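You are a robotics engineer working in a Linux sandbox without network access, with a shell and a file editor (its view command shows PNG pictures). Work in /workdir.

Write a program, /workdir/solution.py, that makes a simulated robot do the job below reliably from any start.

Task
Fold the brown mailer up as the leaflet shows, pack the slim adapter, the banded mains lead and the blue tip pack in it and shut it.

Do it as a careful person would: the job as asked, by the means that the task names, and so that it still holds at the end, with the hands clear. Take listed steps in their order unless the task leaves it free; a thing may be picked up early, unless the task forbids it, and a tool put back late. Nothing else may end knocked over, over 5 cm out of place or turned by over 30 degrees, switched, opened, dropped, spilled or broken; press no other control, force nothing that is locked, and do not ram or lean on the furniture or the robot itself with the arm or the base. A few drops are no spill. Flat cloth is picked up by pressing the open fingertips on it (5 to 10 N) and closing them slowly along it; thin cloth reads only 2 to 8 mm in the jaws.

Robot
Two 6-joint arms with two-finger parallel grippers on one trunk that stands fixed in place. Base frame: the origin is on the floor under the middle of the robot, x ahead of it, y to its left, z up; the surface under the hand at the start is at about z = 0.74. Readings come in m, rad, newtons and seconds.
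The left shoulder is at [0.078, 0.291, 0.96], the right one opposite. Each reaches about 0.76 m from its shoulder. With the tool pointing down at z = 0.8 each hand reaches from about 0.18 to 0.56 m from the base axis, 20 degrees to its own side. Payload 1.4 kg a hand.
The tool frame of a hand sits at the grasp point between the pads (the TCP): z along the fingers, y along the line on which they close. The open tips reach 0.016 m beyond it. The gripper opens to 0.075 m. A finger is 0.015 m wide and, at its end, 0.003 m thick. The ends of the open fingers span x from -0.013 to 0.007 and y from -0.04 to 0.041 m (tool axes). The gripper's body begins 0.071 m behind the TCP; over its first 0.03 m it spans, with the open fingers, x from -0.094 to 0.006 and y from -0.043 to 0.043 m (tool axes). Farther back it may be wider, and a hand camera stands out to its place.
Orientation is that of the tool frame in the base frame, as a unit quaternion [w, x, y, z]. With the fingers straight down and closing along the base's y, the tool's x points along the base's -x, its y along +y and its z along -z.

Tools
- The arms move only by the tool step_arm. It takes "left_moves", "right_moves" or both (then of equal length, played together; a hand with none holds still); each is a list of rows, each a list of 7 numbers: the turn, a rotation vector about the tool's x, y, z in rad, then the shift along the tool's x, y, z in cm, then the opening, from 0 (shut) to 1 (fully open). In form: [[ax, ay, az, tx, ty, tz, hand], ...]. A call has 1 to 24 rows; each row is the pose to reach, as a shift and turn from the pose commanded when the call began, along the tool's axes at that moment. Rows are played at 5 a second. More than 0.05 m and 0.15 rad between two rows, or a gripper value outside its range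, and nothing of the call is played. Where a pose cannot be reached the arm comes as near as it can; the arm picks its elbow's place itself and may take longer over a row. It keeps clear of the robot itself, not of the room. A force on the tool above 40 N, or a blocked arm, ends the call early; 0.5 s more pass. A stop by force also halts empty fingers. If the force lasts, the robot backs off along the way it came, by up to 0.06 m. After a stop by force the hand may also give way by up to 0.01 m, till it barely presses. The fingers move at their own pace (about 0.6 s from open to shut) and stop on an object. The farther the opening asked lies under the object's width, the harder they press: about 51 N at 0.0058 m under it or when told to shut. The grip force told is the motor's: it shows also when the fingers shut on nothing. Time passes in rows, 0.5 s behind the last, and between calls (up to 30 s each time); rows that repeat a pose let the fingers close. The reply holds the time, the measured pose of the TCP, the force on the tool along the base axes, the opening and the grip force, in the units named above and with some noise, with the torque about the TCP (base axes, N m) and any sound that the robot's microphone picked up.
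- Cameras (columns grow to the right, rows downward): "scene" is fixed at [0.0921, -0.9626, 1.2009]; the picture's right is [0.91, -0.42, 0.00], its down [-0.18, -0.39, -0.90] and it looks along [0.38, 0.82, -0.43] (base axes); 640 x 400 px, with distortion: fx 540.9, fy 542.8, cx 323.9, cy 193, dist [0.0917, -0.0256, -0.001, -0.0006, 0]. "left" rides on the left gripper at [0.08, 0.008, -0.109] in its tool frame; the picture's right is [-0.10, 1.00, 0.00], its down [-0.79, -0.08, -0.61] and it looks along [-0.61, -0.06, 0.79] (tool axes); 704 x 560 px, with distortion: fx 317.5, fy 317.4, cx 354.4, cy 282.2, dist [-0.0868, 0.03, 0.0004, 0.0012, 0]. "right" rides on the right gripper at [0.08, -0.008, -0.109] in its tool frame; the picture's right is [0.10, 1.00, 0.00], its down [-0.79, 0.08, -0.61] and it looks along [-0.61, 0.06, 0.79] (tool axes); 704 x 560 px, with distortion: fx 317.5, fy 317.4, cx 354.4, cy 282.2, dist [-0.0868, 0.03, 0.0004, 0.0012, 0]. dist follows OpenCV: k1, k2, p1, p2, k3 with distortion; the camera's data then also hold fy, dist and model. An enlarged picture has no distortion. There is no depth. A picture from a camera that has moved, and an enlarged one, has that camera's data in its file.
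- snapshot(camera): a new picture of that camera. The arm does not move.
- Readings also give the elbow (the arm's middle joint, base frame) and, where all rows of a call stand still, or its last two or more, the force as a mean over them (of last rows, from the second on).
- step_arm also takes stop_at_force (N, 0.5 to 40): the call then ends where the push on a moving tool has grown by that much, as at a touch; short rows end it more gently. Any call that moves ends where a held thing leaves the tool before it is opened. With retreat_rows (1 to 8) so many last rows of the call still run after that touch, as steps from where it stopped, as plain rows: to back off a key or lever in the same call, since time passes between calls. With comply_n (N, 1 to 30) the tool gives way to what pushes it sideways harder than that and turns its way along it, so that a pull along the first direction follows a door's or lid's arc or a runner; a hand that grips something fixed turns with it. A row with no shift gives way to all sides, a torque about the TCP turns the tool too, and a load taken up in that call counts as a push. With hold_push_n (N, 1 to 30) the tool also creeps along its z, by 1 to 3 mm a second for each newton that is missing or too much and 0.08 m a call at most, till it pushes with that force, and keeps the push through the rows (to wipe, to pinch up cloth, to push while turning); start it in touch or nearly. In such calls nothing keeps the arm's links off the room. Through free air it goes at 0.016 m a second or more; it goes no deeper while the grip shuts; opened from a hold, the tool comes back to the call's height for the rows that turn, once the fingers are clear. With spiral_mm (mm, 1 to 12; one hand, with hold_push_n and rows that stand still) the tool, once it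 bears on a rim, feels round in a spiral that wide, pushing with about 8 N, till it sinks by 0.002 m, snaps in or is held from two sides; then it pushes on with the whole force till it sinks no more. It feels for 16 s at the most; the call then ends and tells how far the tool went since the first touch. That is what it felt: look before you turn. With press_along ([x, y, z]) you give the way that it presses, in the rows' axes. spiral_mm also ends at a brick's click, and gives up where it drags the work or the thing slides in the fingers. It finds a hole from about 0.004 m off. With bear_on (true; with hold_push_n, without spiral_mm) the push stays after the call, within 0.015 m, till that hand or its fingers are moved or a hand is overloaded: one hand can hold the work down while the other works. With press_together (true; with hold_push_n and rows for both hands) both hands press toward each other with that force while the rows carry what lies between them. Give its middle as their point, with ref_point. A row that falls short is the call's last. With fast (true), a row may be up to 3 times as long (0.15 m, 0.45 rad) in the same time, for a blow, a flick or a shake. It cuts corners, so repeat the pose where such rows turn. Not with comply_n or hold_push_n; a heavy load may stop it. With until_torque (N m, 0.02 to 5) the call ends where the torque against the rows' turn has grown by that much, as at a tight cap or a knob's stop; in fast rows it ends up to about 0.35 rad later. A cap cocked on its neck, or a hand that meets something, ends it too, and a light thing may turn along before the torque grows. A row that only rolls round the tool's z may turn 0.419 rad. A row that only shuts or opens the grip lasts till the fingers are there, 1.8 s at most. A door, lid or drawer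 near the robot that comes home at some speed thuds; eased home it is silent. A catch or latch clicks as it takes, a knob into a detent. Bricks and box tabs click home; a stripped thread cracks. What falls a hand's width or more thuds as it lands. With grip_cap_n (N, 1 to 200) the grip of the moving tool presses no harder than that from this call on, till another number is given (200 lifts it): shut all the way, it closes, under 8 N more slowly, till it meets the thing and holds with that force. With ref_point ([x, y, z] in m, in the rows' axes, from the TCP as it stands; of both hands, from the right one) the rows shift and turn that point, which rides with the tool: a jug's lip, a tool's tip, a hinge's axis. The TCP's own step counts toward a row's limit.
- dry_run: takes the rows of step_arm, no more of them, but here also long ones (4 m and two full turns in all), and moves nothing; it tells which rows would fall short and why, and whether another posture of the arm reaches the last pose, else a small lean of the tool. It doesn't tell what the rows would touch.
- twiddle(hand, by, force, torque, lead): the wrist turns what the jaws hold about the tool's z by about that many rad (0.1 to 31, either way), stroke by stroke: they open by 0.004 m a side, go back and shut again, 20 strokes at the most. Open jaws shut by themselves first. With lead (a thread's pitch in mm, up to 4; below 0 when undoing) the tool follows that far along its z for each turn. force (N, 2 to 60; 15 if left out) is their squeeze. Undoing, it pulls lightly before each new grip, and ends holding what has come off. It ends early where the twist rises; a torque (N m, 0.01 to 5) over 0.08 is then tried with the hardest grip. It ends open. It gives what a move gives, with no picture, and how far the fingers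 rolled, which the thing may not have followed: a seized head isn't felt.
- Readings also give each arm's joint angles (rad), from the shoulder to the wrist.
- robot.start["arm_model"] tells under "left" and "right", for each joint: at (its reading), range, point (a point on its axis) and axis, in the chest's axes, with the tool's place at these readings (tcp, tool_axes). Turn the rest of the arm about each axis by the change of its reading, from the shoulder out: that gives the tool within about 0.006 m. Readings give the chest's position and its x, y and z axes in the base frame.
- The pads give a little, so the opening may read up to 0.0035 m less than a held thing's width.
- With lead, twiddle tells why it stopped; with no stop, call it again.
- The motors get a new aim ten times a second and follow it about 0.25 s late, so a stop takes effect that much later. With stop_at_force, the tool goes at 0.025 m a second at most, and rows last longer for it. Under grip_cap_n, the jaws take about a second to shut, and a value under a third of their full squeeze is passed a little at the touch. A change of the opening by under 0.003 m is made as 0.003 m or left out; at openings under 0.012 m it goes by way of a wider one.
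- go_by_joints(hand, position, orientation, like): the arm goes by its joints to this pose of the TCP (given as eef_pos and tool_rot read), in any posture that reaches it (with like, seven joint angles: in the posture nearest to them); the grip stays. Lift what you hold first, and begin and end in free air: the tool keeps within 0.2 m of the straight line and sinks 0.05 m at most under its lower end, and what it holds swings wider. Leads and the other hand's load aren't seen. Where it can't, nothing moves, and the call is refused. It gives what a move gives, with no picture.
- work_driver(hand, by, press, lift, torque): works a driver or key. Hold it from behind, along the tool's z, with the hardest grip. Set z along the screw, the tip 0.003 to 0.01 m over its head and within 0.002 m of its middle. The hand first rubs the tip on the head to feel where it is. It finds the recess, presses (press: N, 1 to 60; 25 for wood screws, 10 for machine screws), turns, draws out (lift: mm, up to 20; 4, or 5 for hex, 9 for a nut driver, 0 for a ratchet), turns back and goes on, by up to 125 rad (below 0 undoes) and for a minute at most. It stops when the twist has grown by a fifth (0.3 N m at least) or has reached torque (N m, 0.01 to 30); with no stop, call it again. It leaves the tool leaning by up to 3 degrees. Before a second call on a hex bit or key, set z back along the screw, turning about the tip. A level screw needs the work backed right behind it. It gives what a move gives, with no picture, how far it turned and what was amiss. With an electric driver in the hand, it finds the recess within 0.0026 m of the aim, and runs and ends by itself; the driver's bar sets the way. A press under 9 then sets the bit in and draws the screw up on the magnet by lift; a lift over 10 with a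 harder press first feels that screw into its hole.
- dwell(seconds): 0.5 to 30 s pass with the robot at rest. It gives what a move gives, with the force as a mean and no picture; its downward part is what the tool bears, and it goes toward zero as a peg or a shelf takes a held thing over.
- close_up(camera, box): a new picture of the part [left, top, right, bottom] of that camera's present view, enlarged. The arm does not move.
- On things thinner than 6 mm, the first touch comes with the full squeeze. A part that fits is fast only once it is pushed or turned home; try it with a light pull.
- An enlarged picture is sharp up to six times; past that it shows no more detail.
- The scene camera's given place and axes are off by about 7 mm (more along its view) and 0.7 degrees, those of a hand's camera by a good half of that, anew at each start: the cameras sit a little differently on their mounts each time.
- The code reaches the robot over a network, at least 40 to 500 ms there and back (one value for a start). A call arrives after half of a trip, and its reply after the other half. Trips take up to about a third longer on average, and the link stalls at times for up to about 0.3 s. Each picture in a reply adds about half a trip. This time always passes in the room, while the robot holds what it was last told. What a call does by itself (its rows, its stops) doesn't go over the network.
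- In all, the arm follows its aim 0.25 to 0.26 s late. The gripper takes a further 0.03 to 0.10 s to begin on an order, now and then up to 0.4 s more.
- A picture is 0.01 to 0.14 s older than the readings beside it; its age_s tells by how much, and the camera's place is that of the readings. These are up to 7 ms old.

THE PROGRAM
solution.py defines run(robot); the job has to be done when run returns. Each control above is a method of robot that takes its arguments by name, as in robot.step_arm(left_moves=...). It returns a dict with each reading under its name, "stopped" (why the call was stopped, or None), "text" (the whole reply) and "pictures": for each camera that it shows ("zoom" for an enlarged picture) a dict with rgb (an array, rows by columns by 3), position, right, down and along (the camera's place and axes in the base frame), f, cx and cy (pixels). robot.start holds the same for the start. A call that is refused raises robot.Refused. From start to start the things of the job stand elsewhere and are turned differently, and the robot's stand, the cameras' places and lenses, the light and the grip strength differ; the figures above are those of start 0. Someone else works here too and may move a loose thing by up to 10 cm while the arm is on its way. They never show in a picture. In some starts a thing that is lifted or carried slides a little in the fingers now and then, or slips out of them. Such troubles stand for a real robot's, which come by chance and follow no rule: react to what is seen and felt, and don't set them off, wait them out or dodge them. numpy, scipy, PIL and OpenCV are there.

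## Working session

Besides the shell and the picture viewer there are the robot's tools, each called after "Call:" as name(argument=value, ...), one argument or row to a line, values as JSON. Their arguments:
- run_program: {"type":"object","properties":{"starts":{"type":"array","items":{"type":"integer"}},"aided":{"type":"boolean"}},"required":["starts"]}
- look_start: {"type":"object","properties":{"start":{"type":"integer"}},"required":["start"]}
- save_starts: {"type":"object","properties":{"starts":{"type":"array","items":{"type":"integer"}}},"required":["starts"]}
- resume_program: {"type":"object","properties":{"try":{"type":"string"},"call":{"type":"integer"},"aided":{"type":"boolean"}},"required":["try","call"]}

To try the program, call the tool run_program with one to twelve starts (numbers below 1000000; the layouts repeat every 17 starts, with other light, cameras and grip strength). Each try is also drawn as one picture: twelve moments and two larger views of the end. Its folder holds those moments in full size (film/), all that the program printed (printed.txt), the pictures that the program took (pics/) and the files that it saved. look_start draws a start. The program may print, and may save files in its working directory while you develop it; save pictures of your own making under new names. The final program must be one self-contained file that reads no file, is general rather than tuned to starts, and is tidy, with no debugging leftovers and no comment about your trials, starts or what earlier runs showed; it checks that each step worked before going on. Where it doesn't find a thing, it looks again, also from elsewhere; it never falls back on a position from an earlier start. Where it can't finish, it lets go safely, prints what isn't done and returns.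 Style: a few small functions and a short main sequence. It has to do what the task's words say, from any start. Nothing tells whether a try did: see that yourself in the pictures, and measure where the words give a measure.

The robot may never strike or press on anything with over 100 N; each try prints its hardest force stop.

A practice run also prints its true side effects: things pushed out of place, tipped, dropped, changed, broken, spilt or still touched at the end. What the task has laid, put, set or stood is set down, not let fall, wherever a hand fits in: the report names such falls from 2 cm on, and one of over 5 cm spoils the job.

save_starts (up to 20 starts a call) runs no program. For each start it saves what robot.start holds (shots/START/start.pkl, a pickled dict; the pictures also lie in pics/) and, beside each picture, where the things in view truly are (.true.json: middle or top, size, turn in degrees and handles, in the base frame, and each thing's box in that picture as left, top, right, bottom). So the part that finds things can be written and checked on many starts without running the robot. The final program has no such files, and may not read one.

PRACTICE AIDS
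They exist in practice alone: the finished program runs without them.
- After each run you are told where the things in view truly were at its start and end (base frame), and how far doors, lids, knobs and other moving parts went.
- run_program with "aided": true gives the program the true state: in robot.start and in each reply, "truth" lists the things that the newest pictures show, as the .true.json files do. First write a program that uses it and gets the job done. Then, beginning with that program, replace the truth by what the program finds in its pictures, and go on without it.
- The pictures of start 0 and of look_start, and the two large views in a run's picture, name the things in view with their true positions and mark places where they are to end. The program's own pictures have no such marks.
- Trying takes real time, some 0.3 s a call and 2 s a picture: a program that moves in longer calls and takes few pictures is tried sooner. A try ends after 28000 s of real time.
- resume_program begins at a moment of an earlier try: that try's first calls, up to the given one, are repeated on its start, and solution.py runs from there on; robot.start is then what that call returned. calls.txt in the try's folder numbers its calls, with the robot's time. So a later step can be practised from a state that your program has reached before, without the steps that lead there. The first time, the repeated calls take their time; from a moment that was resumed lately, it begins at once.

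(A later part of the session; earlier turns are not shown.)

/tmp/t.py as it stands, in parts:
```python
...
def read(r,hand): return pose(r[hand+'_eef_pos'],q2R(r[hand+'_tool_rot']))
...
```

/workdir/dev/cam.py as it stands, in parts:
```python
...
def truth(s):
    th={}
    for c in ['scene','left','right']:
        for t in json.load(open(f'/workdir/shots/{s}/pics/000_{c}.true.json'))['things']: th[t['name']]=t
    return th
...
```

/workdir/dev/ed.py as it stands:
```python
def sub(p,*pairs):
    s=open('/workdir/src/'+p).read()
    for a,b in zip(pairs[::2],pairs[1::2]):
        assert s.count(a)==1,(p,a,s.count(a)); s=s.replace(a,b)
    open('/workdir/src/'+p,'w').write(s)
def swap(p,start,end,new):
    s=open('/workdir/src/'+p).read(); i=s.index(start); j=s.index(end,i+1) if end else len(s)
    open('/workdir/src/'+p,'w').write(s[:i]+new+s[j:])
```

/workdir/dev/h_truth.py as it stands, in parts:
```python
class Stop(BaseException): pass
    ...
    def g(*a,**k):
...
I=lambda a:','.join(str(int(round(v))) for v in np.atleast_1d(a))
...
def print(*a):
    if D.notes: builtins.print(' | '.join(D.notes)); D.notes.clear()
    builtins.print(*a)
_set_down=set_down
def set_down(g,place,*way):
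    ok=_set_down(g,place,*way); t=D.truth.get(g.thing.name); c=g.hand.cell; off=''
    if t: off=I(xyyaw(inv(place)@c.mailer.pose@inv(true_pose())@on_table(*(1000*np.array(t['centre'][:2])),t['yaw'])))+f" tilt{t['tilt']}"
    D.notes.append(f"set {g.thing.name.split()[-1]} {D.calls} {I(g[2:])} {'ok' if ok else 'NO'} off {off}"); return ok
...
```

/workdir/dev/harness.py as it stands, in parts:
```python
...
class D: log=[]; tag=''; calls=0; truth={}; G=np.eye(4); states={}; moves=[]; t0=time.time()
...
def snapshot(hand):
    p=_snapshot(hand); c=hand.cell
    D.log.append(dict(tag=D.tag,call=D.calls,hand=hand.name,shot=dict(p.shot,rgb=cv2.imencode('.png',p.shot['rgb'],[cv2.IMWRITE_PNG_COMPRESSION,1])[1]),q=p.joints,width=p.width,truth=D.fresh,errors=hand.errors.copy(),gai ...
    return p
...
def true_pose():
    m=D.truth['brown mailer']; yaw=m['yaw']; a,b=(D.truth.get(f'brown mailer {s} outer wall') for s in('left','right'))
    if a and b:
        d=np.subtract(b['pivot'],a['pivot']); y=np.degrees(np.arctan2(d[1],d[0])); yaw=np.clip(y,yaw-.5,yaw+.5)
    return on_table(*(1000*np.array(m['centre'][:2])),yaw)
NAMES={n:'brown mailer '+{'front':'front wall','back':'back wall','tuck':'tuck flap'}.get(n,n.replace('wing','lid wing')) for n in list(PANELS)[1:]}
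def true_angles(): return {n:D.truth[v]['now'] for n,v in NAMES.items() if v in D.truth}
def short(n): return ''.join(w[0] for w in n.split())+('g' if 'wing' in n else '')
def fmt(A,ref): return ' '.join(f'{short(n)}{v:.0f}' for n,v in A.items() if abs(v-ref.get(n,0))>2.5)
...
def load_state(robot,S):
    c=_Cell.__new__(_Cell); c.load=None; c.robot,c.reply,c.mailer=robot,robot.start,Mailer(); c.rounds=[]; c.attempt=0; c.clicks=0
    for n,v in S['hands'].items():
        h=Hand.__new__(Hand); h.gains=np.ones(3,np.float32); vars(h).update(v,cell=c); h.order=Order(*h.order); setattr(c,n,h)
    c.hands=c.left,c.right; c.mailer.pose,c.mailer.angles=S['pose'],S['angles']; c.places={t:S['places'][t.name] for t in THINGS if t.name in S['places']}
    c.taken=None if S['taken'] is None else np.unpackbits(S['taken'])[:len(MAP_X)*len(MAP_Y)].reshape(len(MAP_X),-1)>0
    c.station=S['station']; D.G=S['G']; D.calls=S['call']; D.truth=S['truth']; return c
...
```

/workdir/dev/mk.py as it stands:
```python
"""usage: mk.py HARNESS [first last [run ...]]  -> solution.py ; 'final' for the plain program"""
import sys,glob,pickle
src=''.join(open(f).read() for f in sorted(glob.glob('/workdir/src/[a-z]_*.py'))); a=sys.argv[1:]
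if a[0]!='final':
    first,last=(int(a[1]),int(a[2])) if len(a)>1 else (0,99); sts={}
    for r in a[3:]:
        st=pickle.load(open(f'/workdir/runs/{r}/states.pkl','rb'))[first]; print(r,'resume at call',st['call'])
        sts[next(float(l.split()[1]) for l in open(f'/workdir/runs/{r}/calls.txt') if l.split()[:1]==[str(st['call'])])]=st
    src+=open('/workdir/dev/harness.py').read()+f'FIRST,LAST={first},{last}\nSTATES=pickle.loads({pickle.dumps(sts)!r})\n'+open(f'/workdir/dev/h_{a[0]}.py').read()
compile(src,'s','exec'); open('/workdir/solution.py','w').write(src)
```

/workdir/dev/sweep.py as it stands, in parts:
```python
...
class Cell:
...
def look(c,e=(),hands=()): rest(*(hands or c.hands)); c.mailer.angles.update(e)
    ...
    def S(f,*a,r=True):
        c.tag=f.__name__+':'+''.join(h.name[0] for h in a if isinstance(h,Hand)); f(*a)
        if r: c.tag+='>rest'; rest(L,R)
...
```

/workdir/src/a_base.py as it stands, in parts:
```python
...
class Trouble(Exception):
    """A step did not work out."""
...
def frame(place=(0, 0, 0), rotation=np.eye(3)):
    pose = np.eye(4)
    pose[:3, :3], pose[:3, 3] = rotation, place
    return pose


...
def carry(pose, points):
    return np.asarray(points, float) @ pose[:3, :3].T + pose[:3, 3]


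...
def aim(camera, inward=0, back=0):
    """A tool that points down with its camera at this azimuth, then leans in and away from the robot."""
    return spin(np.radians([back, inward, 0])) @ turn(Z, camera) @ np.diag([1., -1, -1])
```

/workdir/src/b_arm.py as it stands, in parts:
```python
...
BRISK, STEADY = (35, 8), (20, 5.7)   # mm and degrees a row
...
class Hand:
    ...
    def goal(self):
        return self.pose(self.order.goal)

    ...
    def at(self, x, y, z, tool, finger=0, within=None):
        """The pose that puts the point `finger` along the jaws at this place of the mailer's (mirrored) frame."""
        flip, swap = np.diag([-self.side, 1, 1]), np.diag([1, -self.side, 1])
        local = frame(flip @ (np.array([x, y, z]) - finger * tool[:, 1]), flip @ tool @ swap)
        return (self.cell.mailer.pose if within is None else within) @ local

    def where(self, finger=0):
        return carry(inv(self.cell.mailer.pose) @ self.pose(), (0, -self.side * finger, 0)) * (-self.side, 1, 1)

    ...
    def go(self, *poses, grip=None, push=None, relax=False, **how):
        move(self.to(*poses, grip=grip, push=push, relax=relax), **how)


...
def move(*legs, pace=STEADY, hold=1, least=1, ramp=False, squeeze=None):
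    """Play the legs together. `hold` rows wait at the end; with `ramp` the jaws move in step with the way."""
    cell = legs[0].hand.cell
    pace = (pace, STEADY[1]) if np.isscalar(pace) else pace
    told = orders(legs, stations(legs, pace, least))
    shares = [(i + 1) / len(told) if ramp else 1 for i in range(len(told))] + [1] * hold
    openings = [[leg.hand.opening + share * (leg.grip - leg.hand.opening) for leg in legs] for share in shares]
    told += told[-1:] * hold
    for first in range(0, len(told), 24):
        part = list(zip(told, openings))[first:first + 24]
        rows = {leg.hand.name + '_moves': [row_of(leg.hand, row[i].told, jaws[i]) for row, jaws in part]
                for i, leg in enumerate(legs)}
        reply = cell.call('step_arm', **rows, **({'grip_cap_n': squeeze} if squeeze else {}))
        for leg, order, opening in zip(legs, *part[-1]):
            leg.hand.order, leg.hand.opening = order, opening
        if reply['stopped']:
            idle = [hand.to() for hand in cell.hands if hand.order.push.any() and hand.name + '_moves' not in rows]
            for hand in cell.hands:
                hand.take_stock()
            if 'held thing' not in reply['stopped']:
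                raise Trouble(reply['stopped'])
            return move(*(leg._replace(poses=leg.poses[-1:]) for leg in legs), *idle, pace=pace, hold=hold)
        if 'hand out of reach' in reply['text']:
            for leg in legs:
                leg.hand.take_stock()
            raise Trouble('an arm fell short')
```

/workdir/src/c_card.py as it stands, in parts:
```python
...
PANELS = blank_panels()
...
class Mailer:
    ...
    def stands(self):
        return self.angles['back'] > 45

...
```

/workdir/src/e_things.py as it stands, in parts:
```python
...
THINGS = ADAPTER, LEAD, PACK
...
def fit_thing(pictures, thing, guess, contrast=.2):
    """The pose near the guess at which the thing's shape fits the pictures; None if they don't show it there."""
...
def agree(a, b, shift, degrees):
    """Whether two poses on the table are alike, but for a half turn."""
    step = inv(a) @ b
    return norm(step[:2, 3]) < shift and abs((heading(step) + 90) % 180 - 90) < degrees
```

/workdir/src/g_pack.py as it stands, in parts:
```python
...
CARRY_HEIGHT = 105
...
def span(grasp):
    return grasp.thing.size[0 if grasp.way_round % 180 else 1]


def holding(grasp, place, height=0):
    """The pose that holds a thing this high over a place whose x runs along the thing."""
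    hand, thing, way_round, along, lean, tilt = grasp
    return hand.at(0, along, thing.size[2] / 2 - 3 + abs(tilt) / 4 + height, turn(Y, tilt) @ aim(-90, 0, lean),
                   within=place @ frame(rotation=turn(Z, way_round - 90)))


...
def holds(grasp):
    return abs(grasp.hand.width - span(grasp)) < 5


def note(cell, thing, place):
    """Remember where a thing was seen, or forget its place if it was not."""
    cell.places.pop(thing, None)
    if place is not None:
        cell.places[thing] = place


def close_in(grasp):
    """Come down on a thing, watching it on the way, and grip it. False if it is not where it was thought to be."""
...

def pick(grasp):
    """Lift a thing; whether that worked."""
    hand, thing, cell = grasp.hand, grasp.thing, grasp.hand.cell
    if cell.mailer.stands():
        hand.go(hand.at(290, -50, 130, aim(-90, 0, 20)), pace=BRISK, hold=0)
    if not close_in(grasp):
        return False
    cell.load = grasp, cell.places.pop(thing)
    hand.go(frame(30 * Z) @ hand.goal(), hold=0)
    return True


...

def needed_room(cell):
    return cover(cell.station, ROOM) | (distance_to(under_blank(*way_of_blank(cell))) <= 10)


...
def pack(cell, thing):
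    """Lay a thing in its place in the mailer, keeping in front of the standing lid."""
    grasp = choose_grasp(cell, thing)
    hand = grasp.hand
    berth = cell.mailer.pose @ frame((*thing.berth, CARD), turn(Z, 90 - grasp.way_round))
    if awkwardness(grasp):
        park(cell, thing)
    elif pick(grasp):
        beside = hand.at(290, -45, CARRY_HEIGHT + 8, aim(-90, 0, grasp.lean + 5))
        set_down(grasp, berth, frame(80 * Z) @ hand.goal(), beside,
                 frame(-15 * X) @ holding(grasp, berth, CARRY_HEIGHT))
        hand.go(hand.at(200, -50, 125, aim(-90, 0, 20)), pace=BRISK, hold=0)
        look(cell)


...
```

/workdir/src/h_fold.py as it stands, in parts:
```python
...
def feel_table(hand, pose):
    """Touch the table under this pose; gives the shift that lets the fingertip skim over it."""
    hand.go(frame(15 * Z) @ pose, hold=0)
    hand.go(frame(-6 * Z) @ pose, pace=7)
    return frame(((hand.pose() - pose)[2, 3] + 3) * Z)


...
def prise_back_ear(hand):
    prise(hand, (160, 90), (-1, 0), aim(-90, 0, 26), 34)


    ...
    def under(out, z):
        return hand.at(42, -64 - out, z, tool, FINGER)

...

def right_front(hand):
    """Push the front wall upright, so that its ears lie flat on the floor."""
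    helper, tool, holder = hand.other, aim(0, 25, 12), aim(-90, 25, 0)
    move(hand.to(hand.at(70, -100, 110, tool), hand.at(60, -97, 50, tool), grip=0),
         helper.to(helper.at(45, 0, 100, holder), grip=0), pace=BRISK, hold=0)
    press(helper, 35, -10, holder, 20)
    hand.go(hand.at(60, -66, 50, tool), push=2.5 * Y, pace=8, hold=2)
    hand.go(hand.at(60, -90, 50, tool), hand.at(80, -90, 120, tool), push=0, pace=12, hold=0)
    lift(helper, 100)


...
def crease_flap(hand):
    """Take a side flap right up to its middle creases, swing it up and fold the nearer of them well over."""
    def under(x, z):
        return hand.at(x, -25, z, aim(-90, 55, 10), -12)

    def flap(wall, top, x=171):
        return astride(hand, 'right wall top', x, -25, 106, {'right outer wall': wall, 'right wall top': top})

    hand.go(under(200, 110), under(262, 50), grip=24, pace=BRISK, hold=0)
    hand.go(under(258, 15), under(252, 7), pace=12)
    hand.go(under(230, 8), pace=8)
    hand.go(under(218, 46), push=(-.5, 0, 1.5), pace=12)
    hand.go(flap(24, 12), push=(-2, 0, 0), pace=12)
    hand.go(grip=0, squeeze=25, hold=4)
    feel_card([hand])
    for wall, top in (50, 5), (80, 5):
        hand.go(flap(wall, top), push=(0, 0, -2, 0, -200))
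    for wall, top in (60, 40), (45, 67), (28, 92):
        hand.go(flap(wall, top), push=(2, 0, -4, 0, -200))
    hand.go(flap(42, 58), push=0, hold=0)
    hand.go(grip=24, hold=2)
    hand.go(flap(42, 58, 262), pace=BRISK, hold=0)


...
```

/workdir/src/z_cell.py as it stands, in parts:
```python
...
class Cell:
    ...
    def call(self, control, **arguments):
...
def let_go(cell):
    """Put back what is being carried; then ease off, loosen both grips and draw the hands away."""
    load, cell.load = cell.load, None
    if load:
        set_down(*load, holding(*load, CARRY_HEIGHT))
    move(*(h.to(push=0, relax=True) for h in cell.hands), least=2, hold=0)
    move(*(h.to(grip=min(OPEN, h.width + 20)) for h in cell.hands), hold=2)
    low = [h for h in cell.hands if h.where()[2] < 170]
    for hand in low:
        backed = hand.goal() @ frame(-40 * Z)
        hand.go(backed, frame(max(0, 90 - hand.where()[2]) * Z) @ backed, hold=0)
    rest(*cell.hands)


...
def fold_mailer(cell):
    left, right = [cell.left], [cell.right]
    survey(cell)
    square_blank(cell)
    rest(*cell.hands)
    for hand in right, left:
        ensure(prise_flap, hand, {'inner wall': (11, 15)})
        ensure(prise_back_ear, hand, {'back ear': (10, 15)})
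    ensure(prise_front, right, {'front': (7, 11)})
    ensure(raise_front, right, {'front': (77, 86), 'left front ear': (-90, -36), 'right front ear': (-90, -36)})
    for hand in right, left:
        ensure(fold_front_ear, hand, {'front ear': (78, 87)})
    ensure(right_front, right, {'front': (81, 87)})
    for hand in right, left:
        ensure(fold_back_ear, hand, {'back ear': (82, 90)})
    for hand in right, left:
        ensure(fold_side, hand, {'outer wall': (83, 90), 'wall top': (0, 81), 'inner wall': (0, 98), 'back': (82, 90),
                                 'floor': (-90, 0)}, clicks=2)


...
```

```bash
cd /workdir; python3 - <<'E'
exec(open('dev/ed.py').read())
sub('h_fold.py',"""            right_front(hand)
            look(cell)""","""            right_front(hand)
            look(cell, {'back': 0, 'floor': 0})""",
"under(252, 7), pace=12)","under(252, 9.5), pace=12)","hand.go(under(230, 8), pace=8)","hand.go(under(230, 10.5), pace=8)",
"[2, 3] + 3) * Z)","[2, 3] + 4) * Z)","(160, 90), (-1, 0)","(162, 90), (-1, 0)")
sub('z_cell.py',"'back': (82, 90),\n","'back': (75, 90),\n","{'back ear': (10, 15)}","{'back ear': (12, 15)}",
'''    load, cell.load = cell.load, None
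    if load:
        set_down(*load, holding(*load, CARRY_HEIGHT))
''','''    load, cell.load = cell.load, None
    if load:
        put_back(*load)
''')
sub('b_arm.py',"if 'held thing' not in reply['stopped']:","if cell.load or 'held thing' not in reply['stopped']:")
swap('g_pack.py',"def pick(grasp):","def needed_room(cell):",'''def gate(hand):
    """The way for a hand that passes to or from the standing mailer: beside it, in front of its lid."""
    return [hand.at(290, -45, CARRY_HEIGHT + 20, aim(-90, 0, 20))] if hand.cell.mailer.stands() else []


def pick(grasp):
    """Lift a thing; whether that worked."""
    hand, thing, cell = grasp.hand, grasp.thing, grasp.hand.cell
    hand.go(*gate(hand), pace=BRISK, hold=0)
    if not close_in(grasp):
        return False
    cell.load = grasp, cell.places.pop(thing)
    hand.go(frame(30 * Z) @ hand.goal(), hold=0)
    return True


def set_down(grasp, place, *way):
    """Carry the held thing along a way, lower it to its place, let go and see where it lies."""
    hand, thing, cell = grasp.hand, grasp.thing, grasp.hand.cell
    hand.go(*way, holding(grasp, place, 60), pace=BRISK)
    if not holds(grasp):
        raise Trouble(f'the {thing.name} slipped')
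    hand.go(holding(grasp, place, 15), holding(grasp, place, -1), pace=10)
    cell.load = None
    hand.go(grip=span(grasp) + 6, hold=3)
    hand.go(holding(grasp, place, 30), frame(-10 * X) @ holding(grasp, place, CARRY_HEIGHT))
    note(cell, thing, fit_thing([snapshot(hand)], thing, place))


def put_back(grasp, place):
    """Draw a hand that was carrying straight up; if it still has the thing, set it down where it came from."""
    hand = grasp.hand
    hand.go(frame(max(0, CARRY_HEIGHT + 20 - hand.where()[2]) * Z) @ hand.goal(), *gate(hand))
    if holds(grasp):
        set_down(grasp, place, holding(grasp, place, CARRY_HEIGHT))
        hand.go(*gate(hand), pace=BRISK, hold=0)


''')
sub('g_pack.py',"""        beside = hand.at(290, -45, CARRY_HEIGHT + 8, aim(-90, 0, grasp.lean + 5))
        set_down(grasp, berth, frame(80 * Z) @ hand.goal(), beside,
""","""        set_down(grasp, berth, frame(80 * Z) @ hand.goal(), *gate(hand),
""")
s=open('dev/harness.py').read()
s=s.replace("ok=_set_down(g,place,*way); t=","_set_down(g,place,*way); seen=g.hand.cell.places.get(g.thing); ok=seen is not None and agree(seen,place,14,12); t=")
s=s.replace("for n in list(PANELS)[1:]}","for n in list(PANELS)[1:]}").replace("c.mailer.pose,c.mailer.angles=S['pose'],S['angles']","c.mailer.pose,c.mailer.angles=S['pose'],{'floor':0,**S['angles']}")
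s=s.replace("def short(n): return ''.join","def short(n): return 'floor' if n=='floor' else ''.join")
open('dev/harness.py','w').write(s)
E
cat dev/h_stop.py; sed -n 1,60p dev/sweep.py | cut -c1-260
```

```text
import re
def run(robot):
    c=Cell(robot); L,R=c.hands; c.station=STATIONS[0]
    rest(L,R); L.anchor(); R.anchor()
    for h in R,L:
     for grip in 75,45:
      h.go(grip=grip,hold=4)
      for tool in (0,0,0),(0,22,8):
        o=[]
        for z in 70,50,30,10,0,-10,-20,-40,-60:
            P=[h.at(100,-20,100,aim(*tool))]+[h.at(100,y,z,aim(*tool)) for y in np.arange(-20,-200,-8)]
            t=robot.dry_run(**{h.name+'_moves':[row_of(h,p,grip) for p in P]})['text']
            m=re.search(r"row (\d+): ([a-z' 0-9]*); short by ([\d.]+)",t)
            o.append(None if not m else f"{P[int(m[1])-1][0,3]+1000*float(m[3]):.0f}"+('' if 'body' in m[2] else m[2]))
        print(h.name,grip,tool,*o)
"""offline: play the choreography on a perfect robot, check joints / gaps / leaflet"""
import sys,glob,numpy as np
import geo, base1
src=''.join(open(f'/workdir/src/{f}.py').read() for f in ['a_base','b_arm','c_card','h_fold','i_lid'])
exec(src); white_balance=lambda a:1; FLEX=0*FLEX; BACKLASH=0*BACKLASH
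def Q(R): q=Rotation.from_matrix(R).as_quat(); return [q[3],*q[:3]]
class Cell:
    def __init__(s,x0,y0,yaw=-90):
        s.mailer=Mailer(); s.attempt=0; s.station=s.mailer.pose=on_table(x0,y0,yaw); s.reply={'pictures':{n:dict(rgb=0,right=X,down=Y,along=Z,position=X) for n in ('left','right')}}; s.rec=[]; s.told=[]; s.tag=''; s.calls=0; s.rows=0
        for n,sg in(('left',1),('right',-1)): s.put(n,frame((300,150*sg,1000),DOWN))
        s.hands=s.left,s.right=Hand(s,'left'),Hand(s,'right')
    def put(s,n,T): T=T@inv(TIP); s.reply.update({n+'_eef_pos':T[:3,3]/1000,n+'_tool_rot':Q(T[:3,:3]),n+'_gripper_width':.003})
    def call(s,name,**k): s.calls+=1; s.rows+=max(len(v) for v in k.values() if isinstance(v,list)); return dict(stopped=None,text='')
_move,_st=move,stations
def stations(legs,pace,least):
    rows=_st(legs,pace,least); c=legs[0].hand.cell
    for r in rows:
        d={h.name:(h.goal(),h.opening) for h in(c.left,c.right)}; d.update({l.hand.name:(p,l.grip) for l,p in zip(legs,r)}); c.rec.append((c.tag,d))
    return rows
_or=orders
def orders(legs,rows):
    t=_or(legs,rows); c=legs[0].hand.cell
    c.told+=[(c.tag,l.hand.name,o.told,l.grip,l.hand.order.push) for r in t for l,o in zip(legs,r)]
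    return t
def move(*legs,**k):
    _move(*legs,**k)
    for l in legs: l.hand.cell.put(l.hand.name,l.hand.goal())
def look(c,e=(),hands=()): rest(*(hands or c.hands)); c.mailer.angles.update(e)
def play(c):
    L,R=c.left,c.right
    def S(f,*a,r=True):
        c.tag=f.__name__+':'+''.join(h.name[0] for h in a if isinstance(h,Hand)); f(*a)
        if r: c.tag+='>rest'; rest(L,R)
    S(rest,L,R)
    for h in(R,L): S(prise_flap,h); S(prise_back_ear,h)
    S(prise_front,R); c.mailer.angles['front']=12; S(raise_front,R); c.mailer.angles['front']=42; S(raise_front,R)
    for h in(R,L): S(fold_front_ear,h)
    S(right_front,R)
    for h in(R,L): S(fold_back_ear,h)
    c.mailer.angles['front']=87; S(fold_side,R); c.mailer.angles['back']=50; S(raise_back,L); c.mailer.angles['right outer wall']=90; S(fold_side,L); c.mailer.angles.update(tuck=53,lid=2)
    S(bend_wings,L,R); S(crease_wings,L,R); c.mailer.angles['tuck']=0; S(bend_tuck,R); c.mailer.angles['tuck']=59; S(lower_lid,R); c.mailer.angles.update(lid=50,tuck=66); S(lower_lid,R); S(press_lid,R)
def M(T): T=T@inv(TIP); T=T.copy(); T[:3,3]/=1000; return T
def leaf(x,y): return [np.array([[x+dx,y+dy,.74+dz] for dx,dz in((0,0),(.14,.265),(.18,0)) for dy in(0,-.4)])]
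if __name__=='__main__':
  for x0,y0 in eval(sys.argv[1]):
    c=Cell(x0,y0)
    try: play(c)
    except Trouble as e: print('TROUBLE',c.tag,e)
    print('==',x0,y0,'calls',c.calls,'rows',c.rows); out={}
    for tag,d in c.rec:
        A={h:geo.arm_parts(h,M(T),g/75) for h,(T,g) in d.items()}; o=out.setdefault(tag,dict(m=(9,''),arm=1,plate=1,leaf=1))
        for h in d:
            q=base1.ik(h,M(d[h][0])); q=LOW if q is None else q; mm=np.minimum(q-LOW,HIGH-q); o['m']=min(o['m'],(base1.margin(h,M(d[h][0])),h[0]+str(mm.argmin()+1))); o['plate']=min(o['plate'],geo.gap(A[h][:-1],geo.PLATE)[0])
        o['arm']=min(o['arm'],geo.gap(A['left'],A['right'])[0]); lf=geo.gap(A['right'],leaf(.453,-.149))
        if lf[0]<o['leaf']: o['leaf'],o['lp']=lf[0],' '+geo.NAMES[lf[1]]+str((1000*M(d['right'][0])[:3,3]).round())
    for tag,h,T,g,_ in c.told:
        d=geo.gap(geo.arm_parts(h,M(T),g/75)[:-1],geo.PLATE); o=out[tag]; o['told']=min(o.get('told',(1,)),(d[0],h[0],geo.NAMES[d[1]])); o['ped']=min(o.get('ped',(99,)),(round(pedestal_gap(T)),h[0],*(carry(inv(c.station),T[:3,3])).round().astype(int).tolist())
    for t,o in out.items():
        s=(f" m{o['m'][0]:.2f}{o['m'][1]}" if o['m'][0]<.2 else '')+''.join(f" {k}{o[k]*1000:.0f}" for k,l in(('arm',.035),('plate',.04),('leaf',.025)) if o[k]<l)
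        if o['told'][0]<.035: s+=f" told{o['told'][0]*1000:.0f}{o['told'][1:]}"
```

```bash
cd /workdir; cat dev/h_truth.py | head; cat > dev/h_slip.py <<'E'
_sd=set_down; D.slipped=set()
def set_down(g,place,*way):
    if g.thing.name not in D.slipped and len(way)>2:
        D.slipped.add(g.thing.name); h=g.hand; k=(THINGS.index(g.thing)+int(D.cell.robot.start['t']))%3
        poses=[way[:1],way[:2],way][k]; h.go(*poses,pace=BRISK,hold=0); h.go(grip=span(g)+8,hold=3); h.go(grip=0,hold=3)
        t=h.cell.call('snapshot',camera=h.name); t=D.truth.get(g.thing.name)
        print('dropped',g.thing.name,k,I(h.where()),t and (I(carry(inv(true_pose()),1000*np.array(t['centre']))),t['yaw'],t['tilt']))
        raise Trouble('test slip')
    return _sd(g,place,*way)
E
python3 dev/mk.py slip 15 18 117_start22 117_start30 117_start33
```

```text
class Stop(BaseException): pass
D.step=0; D.depth=0
def unit(f,tag):
    def g(*a,**k):
        if D.depth: return f(*a,**k)
        i=D.step; D.step+=1
        if i<FIRST: return
        save_state(D.cell,i)
        if i>=LAST: raise Stop
        D.tag=f'{i}.{tag(*a)}'; D.depth=1
117_start22 resume at call 401
117_start30 resume at call 375
117_start33 resume at call 376
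```

Call:
resume_program(
  try="117_start22",
  call=401,
  aided=true,
)

```text
start 22: the program crashed; ended at 662 s after 0 calls; force stops 0; side effects: none; picture: runs/118_start22/film.png
truly, at the start (base frame, m): brown mailer middle [0.426, -0.01, 0.741], turned -45.0 degrees; slim adapter middle [0.343, 0.263, 0.753], turned -17.0 degrees; brown mailer inside top [0.429, -0.007, 0.743], turned -45.0 degrees; banded mains lead middle [0.522, 0.371, 0.749], turned 173.0 degrees; blue tip pack middle [0.39, -0.286, 0.749], turned 1.0 degrees; brown mailer left front ear middle [0.266, 0.014, 0.741], turned to -0.0 degrees (shut 90.0, open 0.0); brown mailer front wall middle [0.356, -0.079, 0.741], turned to 0.0 degrees (shut 90.0, open 0.0); brown mailer left outer wall middle [0.329, 0.088, 0.741], turned to 0.0 degrees (shut 90.0, open 0.0); brown mailer left wall top middle [0.303, 0.115, 0.741], turned to 0.0 degrees (shut 90.0, open 0.0); brown mailer left inner wall middle [0.277, 0.141, 0.741], turned to 0.0 degrees (shut 90.0, open 0.0); brown mailer right front ear middle [0.447, -0.17, 0.741], turned to -0.0 degrees (shut 90.0, open 0.0); brown mailer left back ear middle [0.404, 0.15, 0.741], turned to 0.0 degrees (shut 90.0, open 0.0); brown mailer back wall middle [0.496, 0.059, 0.741], turned to -0.0 degrees (shut 90.0, open 0.0); brown mailer right outer wall middle [0.522, -0.108, 0.741], turned to 0.0 degrees (shut 90.0, open 0.0); brown mailer left lid wing middle [0.482, 0.211, 0.741], turned to 0.0 degrees (shut 90.0, open 0.0); brown mailer right wall top middle [0.549, -0.134, 0.741], turned to 0.0 degrees (shut 90.0, open 0.0)
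truly, at the end (base frame, m): brown mailer middle [0.393, -0.009, 0.741], turned -93.0 degrees; slim adapter middle [0.339, 0.446, 0.753], turned 90.0 degrees; brown mailer inside top [0.397, -0.009, 0.743], turned -93.0 degrees; banded mains lead middle [0.546, 0.332, 0.749], turned 121.0 degrees; blue tip pack middle [0.437, -0.461, 0.749], turned -1.0 degrees; brown mailer right lid wing middle [0.45, -0.13, 0.873], turned to 0.1 degrees (shut 90.0, open 0.0); brown mailer left lid wing middle [0.463, 0.105, 0.873], turned to 0.2 degrees (shut 90.0, open 0.0); brown mailer right wall top middle [0.387, -0.109, 0.81], turned to 80.7 degrees (shut 90.0, open 0.0); brown mailer left wall top middle [0.398, 0.091, 0.81], turned to 80.6 degrees (shut 90.0, open 0.0); brown mailer right front ear middle [0.351, -0.107, 0.775], turned to 89.6 degrees (shut 90.0, open 0.0); brown mailer left front ear middle [0.363, 0.093, 0.775], turned to 89.6 degrees (shut 90.0, open 0.0); brown mailer right outer wall middle [0.387, -0.112, 0.776], turned to 89.7 degrees (shut 90.0, open 0.0); brown mailer right inner wall middle [0.387, -0.105, 0.777], turned to 98.6 degrees (shut 90.0, open 0.0); brown mailer left outer wall middle [0.399, 0.094, 0.776], turned to 89.7 degrees (shut 90.0, open 0.0); brown mailer left inner wall middle [0.398, 0.087, 0.777], turned to 98.7 degrees (shut 90.0, open 0.0); brown mailer tuck flap middle [0.457, -0.013, 0.965], turned to -0.0 degrees (shut 90.0, open 0.0)
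truly, parts that move: brown mailer left front ear turns from 90 (shut) to 0 (open) degrees: -0 at the start, -76.8 to 164.4 on the way, 89.6 at the end; brown mailer front wall turns from 90 (shut) to 0 (open) degrees: 0 at the start, 0 to 161 on the way, 88.2 at the end; brown mailer left outer wall turns from 90 (shut) to 0 (open) degrees: 0 at the start, -0.1 to 90.4 on the way, 89.7 at the end; brown mailer left wall top turns from 90 (shut) to 0 (open) degrees: 0 at the start, -0.6 to 99.3 on the way, 80.6 at the end; brown mailer left inner wall turns from 90 (shut) to 0 (open) degrees: 0 at the start, -0.4 to 108.5 on the way, 98.7 at the end; brown mailer right front ear turns from 90 (shut) to 0 (open) degrees: -0 at the start, -76.8 to 161.8 on the way, 89.6 at the end; brown mailer left back ear turns from 90 (shut) to 0 (open) degrees: 0 at the start, -0.1 to 172 on the way, 89.6 at the end; brown mailer back wall turns from 90 (shut) to 0 (open) degrees: -0 at the start, -0.1 to 90.9 on the way, 90 at the end
Traceback (most recent call last):
  File "solution.py", line 1699, in run
    cell = Cell(robot)
  File "solution.py", line 1592, in __init__
    self.left, self.right = Hand(self, 'left'), Hand(self, 'right')
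                            ~~~~^^^^^^^^^^^^^^
  File "solution.py", line 167, in __init__
    shot = cell.reply['pictures'][name]
           ~~~~~~~~~~~~~~~~~~~~~~^^^^^^
KeyError: 'left'
```

Call:
resume_program(
  try="117_start30",
  call=375,
  aided=true,
)

```text
start 30: the program crashed; ended at 624 s after 0 calls; force stops 0; side effects: none; picture: runs/119_start30/film.png
truly, at the start (base frame, m): brown mailer middle [0.297, -0.024, 0.741], turned -91.0 degrees; slim adapter middle [0.301, 0.319, 0.753], turned 126.0 degrees; brown mailer inside top [0.301, -0.024, 0.743], turned -91.0 degrees; banded mains lead middle [0.508, 0.231, 0.749], turned 143.0 degrees; blue tip pack middle [0.233, -0.379, 0.749], turned -117.0 degrees; brown mailer right outer wall middle [0.295, -0.162, 0.741], turned to 0.0 degrees (shut 90.0, open 0.0); brown mailer right wall top middle [0.295, -0.199, 0.741], turned to 0.0 degrees (shut 90.0, open 0.0); brown mailer left wall top middle [0.299, 0.151, 0.741], turned to 0.0 degrees (shut 90.0, open 0.0); brown mailer left back ear middle [0.395, 0.104, 0.741], turned to 0.0 degrees (shut 90.0, open 0.0); brown mailer left inner wall middle [0.299, 0.187, 0.741], turned to 0.0 degrees (shut 90.0, open 0.0); brown mailer left outer wall middle [0.298, 0.113, 0.741], turned to 0.0 degrees (shut 90.0, open 0.0); brown mailer right back ear middle [0.392, -0.154, 0.741], turned to 0.0 degrees (shut 90.0, open 0.0); brown mailer right inner wall middle [0.295, -0.236, 0.741], turned to 0.0 degrees (shut 90.0, open 0.0); brown mailer right front ear middle [0.199, -0.152, 0.741], turned to -0.0 degrees (shut 90.0, open 0.0); brown mailer back wall middle [0.395, -0.025, 0.741], turned to -0.0 degrees (shut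 90.0, open 0.0); brown mailer left lid wing middle [0.493, 0.091, 0.741], turned to 0.0 degrees (shut 90.0, open 0.0)
truly, at the end (base frame, m): brown mailer middle [0.366, 0.067, 0.741], turned -95.0 degrees; slim adapter middle [0.285, 0.437, 0.753], turned -90.0 degrees; brown mailer inside top [0.37, 0.066, 0.743], turned -95.0 degrees; banded mains lead middle [0.284, 0.533, 0.749], turned -176.0 degrees; blue tip pack middle [0.333, -0.372, 0.749], turned -59.0 degrees; brown mailer right lid wing middle [0.421, -0.056, 0.873], turned to 0.1 degrees (shut 90.0, open 0.0); brown mailer right wall top middle [0.358, -0.033, 0.81], turned to 81.0 degrees (shut 90.0, open 0.0); brown mailer left lid wing middle [0.44, 0.178, 0.873], turned to 0.2 degrees (shut 90.0, open 0.0); brown mailer left wall top middle [0.374, 0.166, 0.81], turned to 81.5 degrees (shut 90.0, open 0.0); brown mailer right outer wall middle [0.357, -0.037, 0.776], turned to 89.7 degrees (shut 90.0, open 0.0); brown mailer right front ear middle [0.322, -0.03, 0.775], turned to 89.6 degrees (shut 90.0, open 0.0); brown mailer right inner wall middle [0.358, -0.029, 0.777], turned to 98.3 degrees (shut 90.0, open 0.0); brown mailer tuck flap middle [0.432, 0.061, 0.965], turned to -0.0 degrees (shut 90.0, open 0.0); brown mailer left front ear middle [0.338, 0.169, 0.775], turned to 89.6 degrees (shut 90.0, open 0.0); brown mailer right back ear middle [0.393, -0.036, 0.774], turned to 89.6 degrees (shut 90.0, open 0.0); brown mailer left outer wall middle [0.374, 0.17, 0.776], turned to 89.7 degrees (shut 90.0, open 0.0)
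truly, parts that move: brown mailer right outer wall turns from 90 (shut) to 0 (open) degrees: 0 at the start, -0.1 to 90.4 on the way, 89.7 at the end; brown mailer right wall top turns from 90 (shut) to 0 (open) degrees: 0 at the start, -0.6 to 98.8 on the way, 81 at the end; brown mailer left wall top turns from 90 (shut) to 0 (open) degrees: 0 at the start, -1.1 to 99.2 on the way, 81.5 at the end; brown mailer left back ear turns from 90 (shut) to 0 (open) degrees: 0 at the start, -0.1 to 172 on the way, 89.6 at the end; brown mailer left inner wall turns from 90 (shut) to 0 (open) degrees: 0 at the start, 0 to 102.1 on the way, 97.8 at the end; brown mailer left outer wall turns from 90 (shut) to 0 (open) degrees: 0 at the start, -0.1 to 90.4 on the way, 89.7 at the end; brown mailer right back ear turns from 90 (shut) to 0 (open) degrees: 0 at the start, -0.1 to 172 on the way, 89.6 at the end; brown mailer right inner wall turns from 90 (shut) to 0 (open) degrees: 0 at the start, 0 to 112.7 on the way, 98.3 at the end
Traceback (most recent call last):
  File "solution.py", line 1699, in run
    cell = Cell(robot)
  File "solution.py", line 1592, in __init__
    self.left, self.right = Hand(self, 'left'), Hand(self, 'right')
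                            ~~~~^^^^^^^^^^^^^^
  File "solution.py", line 167, in __init__
    shot = cell.reply['pictures'][name]
           ~~~~~~~~~~~~~~~~~~~~~~^^^^^^
KeyError: 'left'
```

Call:
resume_program(
  try="117_start33",
  call=376,
  aided=true,
)

```text
start 33: the program crashed; ended at 601 s after 0 calls; force stops 0; side effects: none; picture: runs/120_start33/film.png
truly, at the start (base frame, m): brown mailer middle [0.239, 0.024, 0.741], turned -89.0 degrees; slim adapter middle [0.406, 0.391, 0.753], turned 133.0 degrees; brown mailer inside top [0.243, 0.024, 0.743], turned -89.0 degrees; banded mains lead middle [0.566, 0.18, 0.749], turned -178.0 degrees; blue tip pack middle [0.362, -0.246, 0.749], turned 77.0 degrees; brown mailer left back ear middle [0.333, 0.155, 0.741], turned to 0.0 degrees (shut 90.0, open 0.0); brown mailer left inner wall middle [0.235, 0.236, 0.741], turned to 0.0 degrees (shut 90.0, open 0.0); brown mailer left wall top middle [0.235, 0.199, 0.741], turned to 0.0 degrees (shut 90.0, open 0.0); brown mailer left outer wall middle [0.236, 0.162, 0.741], turned to 0.0 degrees (shut 90.0, open 0.0); brown mailer left lid wing middle [0.432, 0.146, 0.741], turned to 0.0 degrees (shut 90.0, open 0.0); brown mailer right outer wall middle [0.242, -0.113, 0.741], turned to 0.0 degrees (shut 90.0, open 0.0); brown mailer right back ear middle [0.339, -0.103, 0.741], turned to 0.0 degrees (shut 90.0, open 0.0); brown mailer right wall top middle [0.243, -0.151, 0.741], turned to 0.0 degrees (shut 90.0, open 0.0); brown mailer back wall middle [0.337, 0.026, 0.741], turned to -0.0 degrees (shut 90.0, open 0.0); brown mailer right inner wall middle [0.244, -0.187, 0.741], turned to 0.0 degrees (shut 90.0, open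 0.0); brown mailer right front ear middle [0.145, -0.107, 0.741], turned to -0.0 degrees (shut 90.0, open 0.0)
truly, at the end (base frame, m): brown mailer middle [0.371, 0.017, 0.741], turned -93.0 degrees; slim adapter middle [0.339, 0.471, 0.753], turned 151.0 degrees; brown mailer inside top [0.375, 0.017, 0.743], turned -93.0 degrees; banded mains lead middle [0.548, 0.293, 0.749], turned 122.0 degrees; blue tip pack middle [0.351, -0.419, 0.749], turned -89.0 degrees; brown mailer right lid wing middle [0.43, -0.104, 0.873], turned to 0.2 degrees (shut 90.0, open 0.0); brown mailer left lid wing middle [0.443, 0.131, 0.873], turned to 0.1 degrees (shut 90.0, open 0.0); brown mailer right wall top middle [0.365, -0.083, 0.81], turned to 81.0 degrees (shut 90.0, open 0.0); brown mailer left wall top middle [0.376, 0.117, 0.81], turned to 81.4 degrees (shut 90.0, open 0.0); brown mailer right outer wall middle [0.365, -0.086, 0.776], turned to 89.7 degrees (shut 90.0, open 0.0); brown mailer right inner wall middle [0.366, -0.079, 0.777], turned to 98.3 degrees (shut 90.0, open 0.0); brown mailer right front ear middle [0.33, -0.081, 0.775], turned to 89.6 degrees (shut 90.0, open 0.0); brown mailer tuck flap middle [0.438, 0.014, 0.965], turned to 0.0 degrees (shut 90.0, open 0.0); brown mailer left front ear middle [0.34, 0.119, 0.775], turned to 89.6 degrees (shut 90.0, open 0.0); brown mailer left outer wall middle [0.376, 0.121, 0.776], turned to 89.6 degrees (shut 90.0, open 0.0); brown mailer left inner wall middle [0.376, 0.114, 0.777], turned to 97.9 degrees (shut 90.0, open 0.0)
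truly, parts that move: brown mailer left back ear turns from 90 (shut) to 0 (open) degrees: 0 at the start, -0.1 to 172 on the way, 89.6 at the end; brown mailer left inner wall turns from 90 (shut) to 0 (open) degrees: 0 at the start, 0 to 101.6 on the way, 97.9 at the end; brown mailer left wall top turns from 90 (shut) to 0 (open) degrees: 0 at the start, -1.4 to 99.3 on the way, 81.4 at the end; brown mailer left outer wall turns from 90 (shut) to 0 (open) degrees: 0 at the start, -0.1 to 90.4 on the way, 89.6 at the end; brown mailer left lid wing turns from 90 (shut) to 0 (open) degrees: 0 at the start, 0 to 0.2 on the way, 0.1 at the end; brown mailer right outer wall turns from 90 (shut) to 0 (open) degrees: 0 at the start, -0.1 to 90.4 on the way, 89.7 at the end; brown mailer right back ear turns from 90 (shut) to 0 (open) degrees: 0 at the start, -0.1 to 172 on the way, 89.6 at the end; brown mailer right wall top turns from 90 (shut) to 0 (open) degrees: 0 at the start, -1.2 to 99.1 on the way, 81 at the end
Traceback (most recent call last):
  File "solution.py", line 1699, in run
    cell = Cell(robot)
  File "solution.py", line 1592, in __init__
    self.left, self.right = Hand(self, 'left'), Hand(self, 'right')
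                            ~~~~^^^^^^^^^^^^^^
  File "solution.py", line 167, in __init__
    shot = cell.reply['pictures'][name]
           ~~~~~~~~~~~~~~~~~~~~~~^^^^^^
KeyError: 'left'
```

```bash
cd /workdir; grep -c "ok=seen" dev/harness.py dev/h_truth.py; python3 - <<'E'
s=open('dev/h_truth.py').read()
s=s.replace("ok=_set_down(g,place,*way); t=","_set_down(g,place,*way); seen=g.hand.cell.places.get(g.thing); ok=seen is not None and agree(seen,place,14,12); t=")
open('dev/h_truth.py','w').write(s)
t=open('dev/h_slip.py').read()
open('dev/h_slip.py','w').write("exec(open('/workdir/dev/h_truth.py').read()) if 0 else 0\n"*0+t)
m=open('dev/mk.py').read().replace("+open(f'/workdir/dev/h_{a[0]}.py').read()","+open('/workdir/dev/h_truth.py').read()+('' if a[0]=='truth' else open(f'/workdir/dev/h_{a[0]}.py').read())")
open('dev/mk.py','w').write(m)
E
grep -c "ok=seen" dev/h_truth.py; python3 dev/mk.py slip 15 18 117_start22 117_start30 117_start33
```

```text
dev/harness.py:0
dev/h_truth.py:0
1
117_start22 resume at call 401
117_start30 resume at call 375
117_start33 resume at call 376
```

Call:
resume_program(
  try="117_start22",
  call=401,
  aided=true,
)

```text
start 22: the program ran to its end; ended at 845 s after 119 calls; force stops 0; side effects: none; picture: runs/121_start22/film.png
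truly, at the start (base frame, m): brown mailer middle [0.426, -0.01, 0.741], turned -45.0 degrees; slim adapter middle [0.343, 0.263, 0.753], turned -17.0 degrees; brown mailer inside top [0.429, -0.007, 0.743], turned -45.0 degrees; banded mains lead middle [0.522, 0.371, 0.749], turned 173.0 degrees; blue tip pack middle [0.39, -0.286, 0.749], turned 1.0 degrees; brown mailer left front ear middle [0.266, 0.014, 0.741], turned to -0.0 degrees (shut 90.0, open 0.0); brown mailer front wall middle [0.356, -0.079, 0.741], turned to 0.0 degrees (shut 90.0, open 0.0); brown mailer left outer wall middle [0.329, 0.088, 0.741], turned to 0.0 degrees (shut 90.0, open 0.0); brown mailer left wall top middle [0.303, 0.115, 0.741], turned to 0.0 degrees (shut 90.0, open 0.0); brown mailer left inner wall middle [0.277, 0.141, 0.741], turned to 0.0 degrees (shut 90.0, open 0.0); brown mailer right front ear middle [0.447, -0.17, 0.741], turned to -0.0 degrees (shut 90.0, open 0.0); brown mailer left back ear middle [0.404, 0.15, 0.741], turned to 0.0 degrees (shut 90.0, open 0.0); brown mailer back wall middle [0.496, 0.059, 0.741], turned to -0.0 degrees (shut 90.0, open 0.0); brown mailer right outer wall middle [0.522, -0.108, 0.741], turned to 0.0 degrees (shut 90.0, open 0.0); brown mailer left lid wing middle [0.482, 0.211, 0.741], turned to 0.0 degrees (shut 90.0, open 0.0); brown mailer right wall top middle [0.549, -0.134, 0.741], turned to 0.0 degrees (shut 90.0, open 0.0)
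truly, at the end (base frame, m): brown mailer middle [0.391, -0.01, 0.741], turned -94.0 degrees; slim adapter middle [0.398, 0.039, 0.756], turned -4.0 degrees; brown mailer inside top [0.395, -0.01, 0.743], turned -94.0 degrees; banded mains lead middle [0.38, -0.009, 0.752], turned 179.0 degrees; blue tip pack middle [0.375, -0.06, 0.752], turned -4.0 degrees; brown mailer right lid wing middle [0.449, -0.131, 0.873], turned to 0.1 degrees (shut 90.0, open 0.0); brown mailer left lid wing middle [0.465, 0.103, 0.873], turned to 0.2 degrees (shut 90.0, open 0.0); brown mailer right wall top middle [0.384, -0.11, 0.81], turned to 81.0 degrees (shut 90.0, open 0.0); brown mailer left wall top middle [0.397, 0.09, 0.81], turned to 80.6 degrees (shut 90.0, open 0.0); brown mailer right front ear middle [0.348, -0.107, 0.775], turned to 89.6 degrees (shut 90.0, open 0.0); brown mailer right outer wall middle [0.383, -0.113, 0.776], turned to 89.7 degrees (shut 90.0, open 0.0); brown mailer right inner wall middle [0.384, -0.106, 0.777], turned to 98.3 degrees (shut 90.0, open 0.0); brown mailer left front ear middle [0.362, 0.093, 0.775], turned to 89.6 degrees (shut 90.0, open 0.0); brown mailer left outer wall middle [0.398, 0.094, 0.776], turned to 89.7 degrees (shut 90.0, open 0.0); brown mailer left inner wall middle [0.397, 0.086, 0.777], turned to 98.7 degrees (shut 90.0, open 0.0); brown mailer tuck flap middle [0.46, -0.014, 0.965], turned to -0.3 degrees (shut 90.0, open 0.0)
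truly, parts that move: brown mailer left front ear turns from 90 (shut) to 0 (open) degrees: -0 at the start, -0 to 89.6 on the way, 89.6 at the end; brown mailer front wall turns from 90 (shut) to 0 (open) degrees: 0 at the start, 0 to 89.3 on the way, 89.3 at the end; brown mailer left outer wall turns from 90 (shut) to 0 (open) degrees: 0 at the start, 0 to 89.7 on the way, 89.7 at the end; brown mailer left wall top turns from 90 (shut) to 0 (open) degrees: 0 at the start, 0 to 80.6 on the way, 80.6 at the end; brown mailer left inner wall turns from 90 (shut) to 0 (open) degrees: 0 at the start, 0 to 98.7 on the way, 98.7 at the end; brown mailer right front ear turns from 90 (shut) to 0 (open) degrees: -0 at the start, -0 to 89.6 on the way, 89.6 at the end; brown mailer left back ear turns from 90 (shut) to 0 (open) degrees: 0 at the start, 0 to 89.6 on the way, 89.6 at the end; brown mailer back wall turns from 90 (shut) to 0 (open) degrees: -0 at the start, -0 to 89.9 on the way, 89.7 at the end
dropped slim adapter 1 289,-44,124 ('-287,-21,13', -4.0, 0)
pack: test slip
set adapter 443 0,-25,15,0 ok off 2,1,0 tilt0 | 15#1  !riw99 | 459 thud
dropped banded mains lead 2 -9,-39,115 ('7,-11,12', 179.0, 0)
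pack: test slip
dropped blue tip pack 0 448,80,118 ('447,82,9', -1.0, 0)
pack: test slip
set pack 516 0,0,15,0 ok off 3,-1,0 tilt0 | 17#1  !riw98
t 845 calls 520 real 155
```

Call:
resume_program(
  try="117_start30",
  call=375,
  aided=true,
)

```text
start 30: the program ran to its end; ended at 857 s after 143 calls; force stops 0; side effects: none; picture: runs/122_start30/film.png
truly, at the start (base frame, m): brown mailer middle [0.297, -0.024, 0.741], turned -91.0 degrees; slim adapter middle [0.301, 0.319, 0.753], turned 126.0 degrees; brown mailer inside top [0.301, -0.024, 0.743], turned -91.0 degrees; banded mains lead middle [0.508, 0.231, 0.749], turned 143.0 degrees; blue tip pack middle [0.233, -0.379, 0.749], turned -117.0 degrees; brown mailer right outer wall middle [0.295, -0.162, 0.741], turned to 0.0 degrees (shut 90.0, open 0.0); brown mailer right wall top middle [0.295, -0.199, 0.741], turned to 0.0 degrees (shut 90.0, open 0.0); brown mailer left wall top middle [0.299, 0.151, 0.741], turned to 0.0 degrees (shut 90.0, open 0.0); brown mailer left back ear middle [0.395, 0.104, 0.741], turned to 0.0 degrees (shut 90.0, open 0.0); brown mailer left inner wall middle [0.299, 0.187, 0.741], turned to 0.0 degrees (shut 90.0, open 0.0); brown mailer left outer wall middle [0.298, 0.113, 0.741], turned to 0.0 degrees (shut 90.0, open 0.0); brown mailer right back ear middle [0.392, -0.154, 0.741], turned to 0.0 degrees (shut 90.0, open 0.0); brown mailer right inner wall middle [0.295, -0.236, 0.741], turned to 0.0 degrees (shut 90.0, open 0.0); brown mailer right front ear middle [0.199, -0.152, 0.741], turned to -0.0 degrees (shut 90.0, open 0.0); brown mailer back wall middle [0.395, -0.025, 0.741], turned to -0.0 degrees (shut 90.0, open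 0.0); brown mailer left lid wing middle [0.493, 0.091, 0.741], turned to 0.0 degrees (shut 90.0, open 0.0)
truly, at the end (base frame, m): brown mailer middle [0.364, 0.065, 0.741], turned -94.0 degrees; slim adapter middle [0.36, 0.112, 0.756], turned 174.0 degrees; brown mailer inside top [0.367, 0.065, 0.743], turned -94.0 degrees; banded mains lead middle [0.372, 0.064, 0.752], turned 175.0 degrees; blue tip pack middle [0.346, 0.016, 0.752], turned -5.0 degrees; brown mailer right lid wing middle [0.421, -0.057, 0.873], turned to 0.1 degrees (shut 90.0, open 0.0); brown mailer right wall top middle [0.357, -0.035, 0.81], turned to 81.0 degrees (shut 90.0, open 0.0); brown mailer left lid wing middle [0.437, 0.178, 0.873], turned to 0.2 degrees (shut 90.0, open 0.0); brown mailer left wall top middle [0.37, 0.165, 0.81], turned to 81.6 degrees (shut 90.0, open 0.0); brown mailer right outer wall middle [0.356, -0.038, 0.776], turned to 89.7 degrees (shut 90.0, open 0.0); brown mailer right front ear middle [0.321, -0.033, 0.775], turned to 89.6 degrees (shut 90.0, open 0.0); brown mailer right inner wall middle [0.357, -0.031, 0.777], turned to 98.3 degrees (shut 90.0, open 0.0); brown mailer tuck flap middle [0.432, 0.06, 0.965], turned to -0.1 degrees (shut 90.0, open 0.0); brown mailer left front ear middle [0.335, 0.167, 0.775], turned to 89.6 degrees (shut 90.0, open 0.0); brown mailer left outer wall middle [0.371, 0.168, 0.776], turned to 89.6 degrees (shut 90.0, open 0.0); brown mailer left inner wall middle [0.37, 0.161, 0.777], turned to 97.7 degrees (shut 90.0, open 0.0)
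truly, parts that move: brown mailer right outer wall turns from 90 (shut) to 0 (open) degrees: 0 at the start, 0 to 89.7 on the way, 89.7 at the end; brown mailer right wall top turns from 90 (shut) to 0 (open) degrees: 0 at the start, 0 to 81 on the way, 81 at the end; brown mailer left wall top turns from 90 (shut) to 0 (open) degrees: 0 at the start, 0 to 81.6 on the way, 81.6 at the end; brown mailer left back ear turns from 90 (shut) to 0 (open) degrees: 0 at the start, 0 to 89.6 on the way, 89.6 at the end; brown mailer left inner wall turns from 90 (shut) to 0 (open) degrees: 0 at the start, 0 to 97.8 on the way, 97.7 at the end; brown mailer left outer wall turns from 90 (shut) to 0 (open) degrees: 0 at the start, 0 to 89.7 on the way, 89.6 at the end; brown mailer right back ear turns from 90 (shut) to 0 (open) degrees: 0 at the start, 0 to 89.6 on the way, 89.6 at the end; brown mailer right inner wall turns from 90 (shut) to 0 (open) degrees: 0 at the start, 0 to 98.3 on the way, 98.3 at the end
dropped slim adapter 2 43,-37,119 ('-43,-8,16', 176.0, 0)
pack: test slip
414 thud
dropped banded mains lead 0 457,-150,119 ('-459,-117,9', -177.0, 0)
pack: test slip
set lead 444 0,-25,15,0 ok off 5,1,-180 tilt0 | 16#1  | close_in failed pack 455 325,-375,120>405,-322,120 | 467 thud
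dropped blue tip pack 1 289,-46,126 ('288,-46,9', -5.0, 0)
pack: test slip
set pack 497 0,0,5,0 ok off -3,-1,1 tilt0 | set pack 514 0,0,15,0 ok off 1,0,-1 tilt0 | 17#3 
t 856 calls 518 real 187
```

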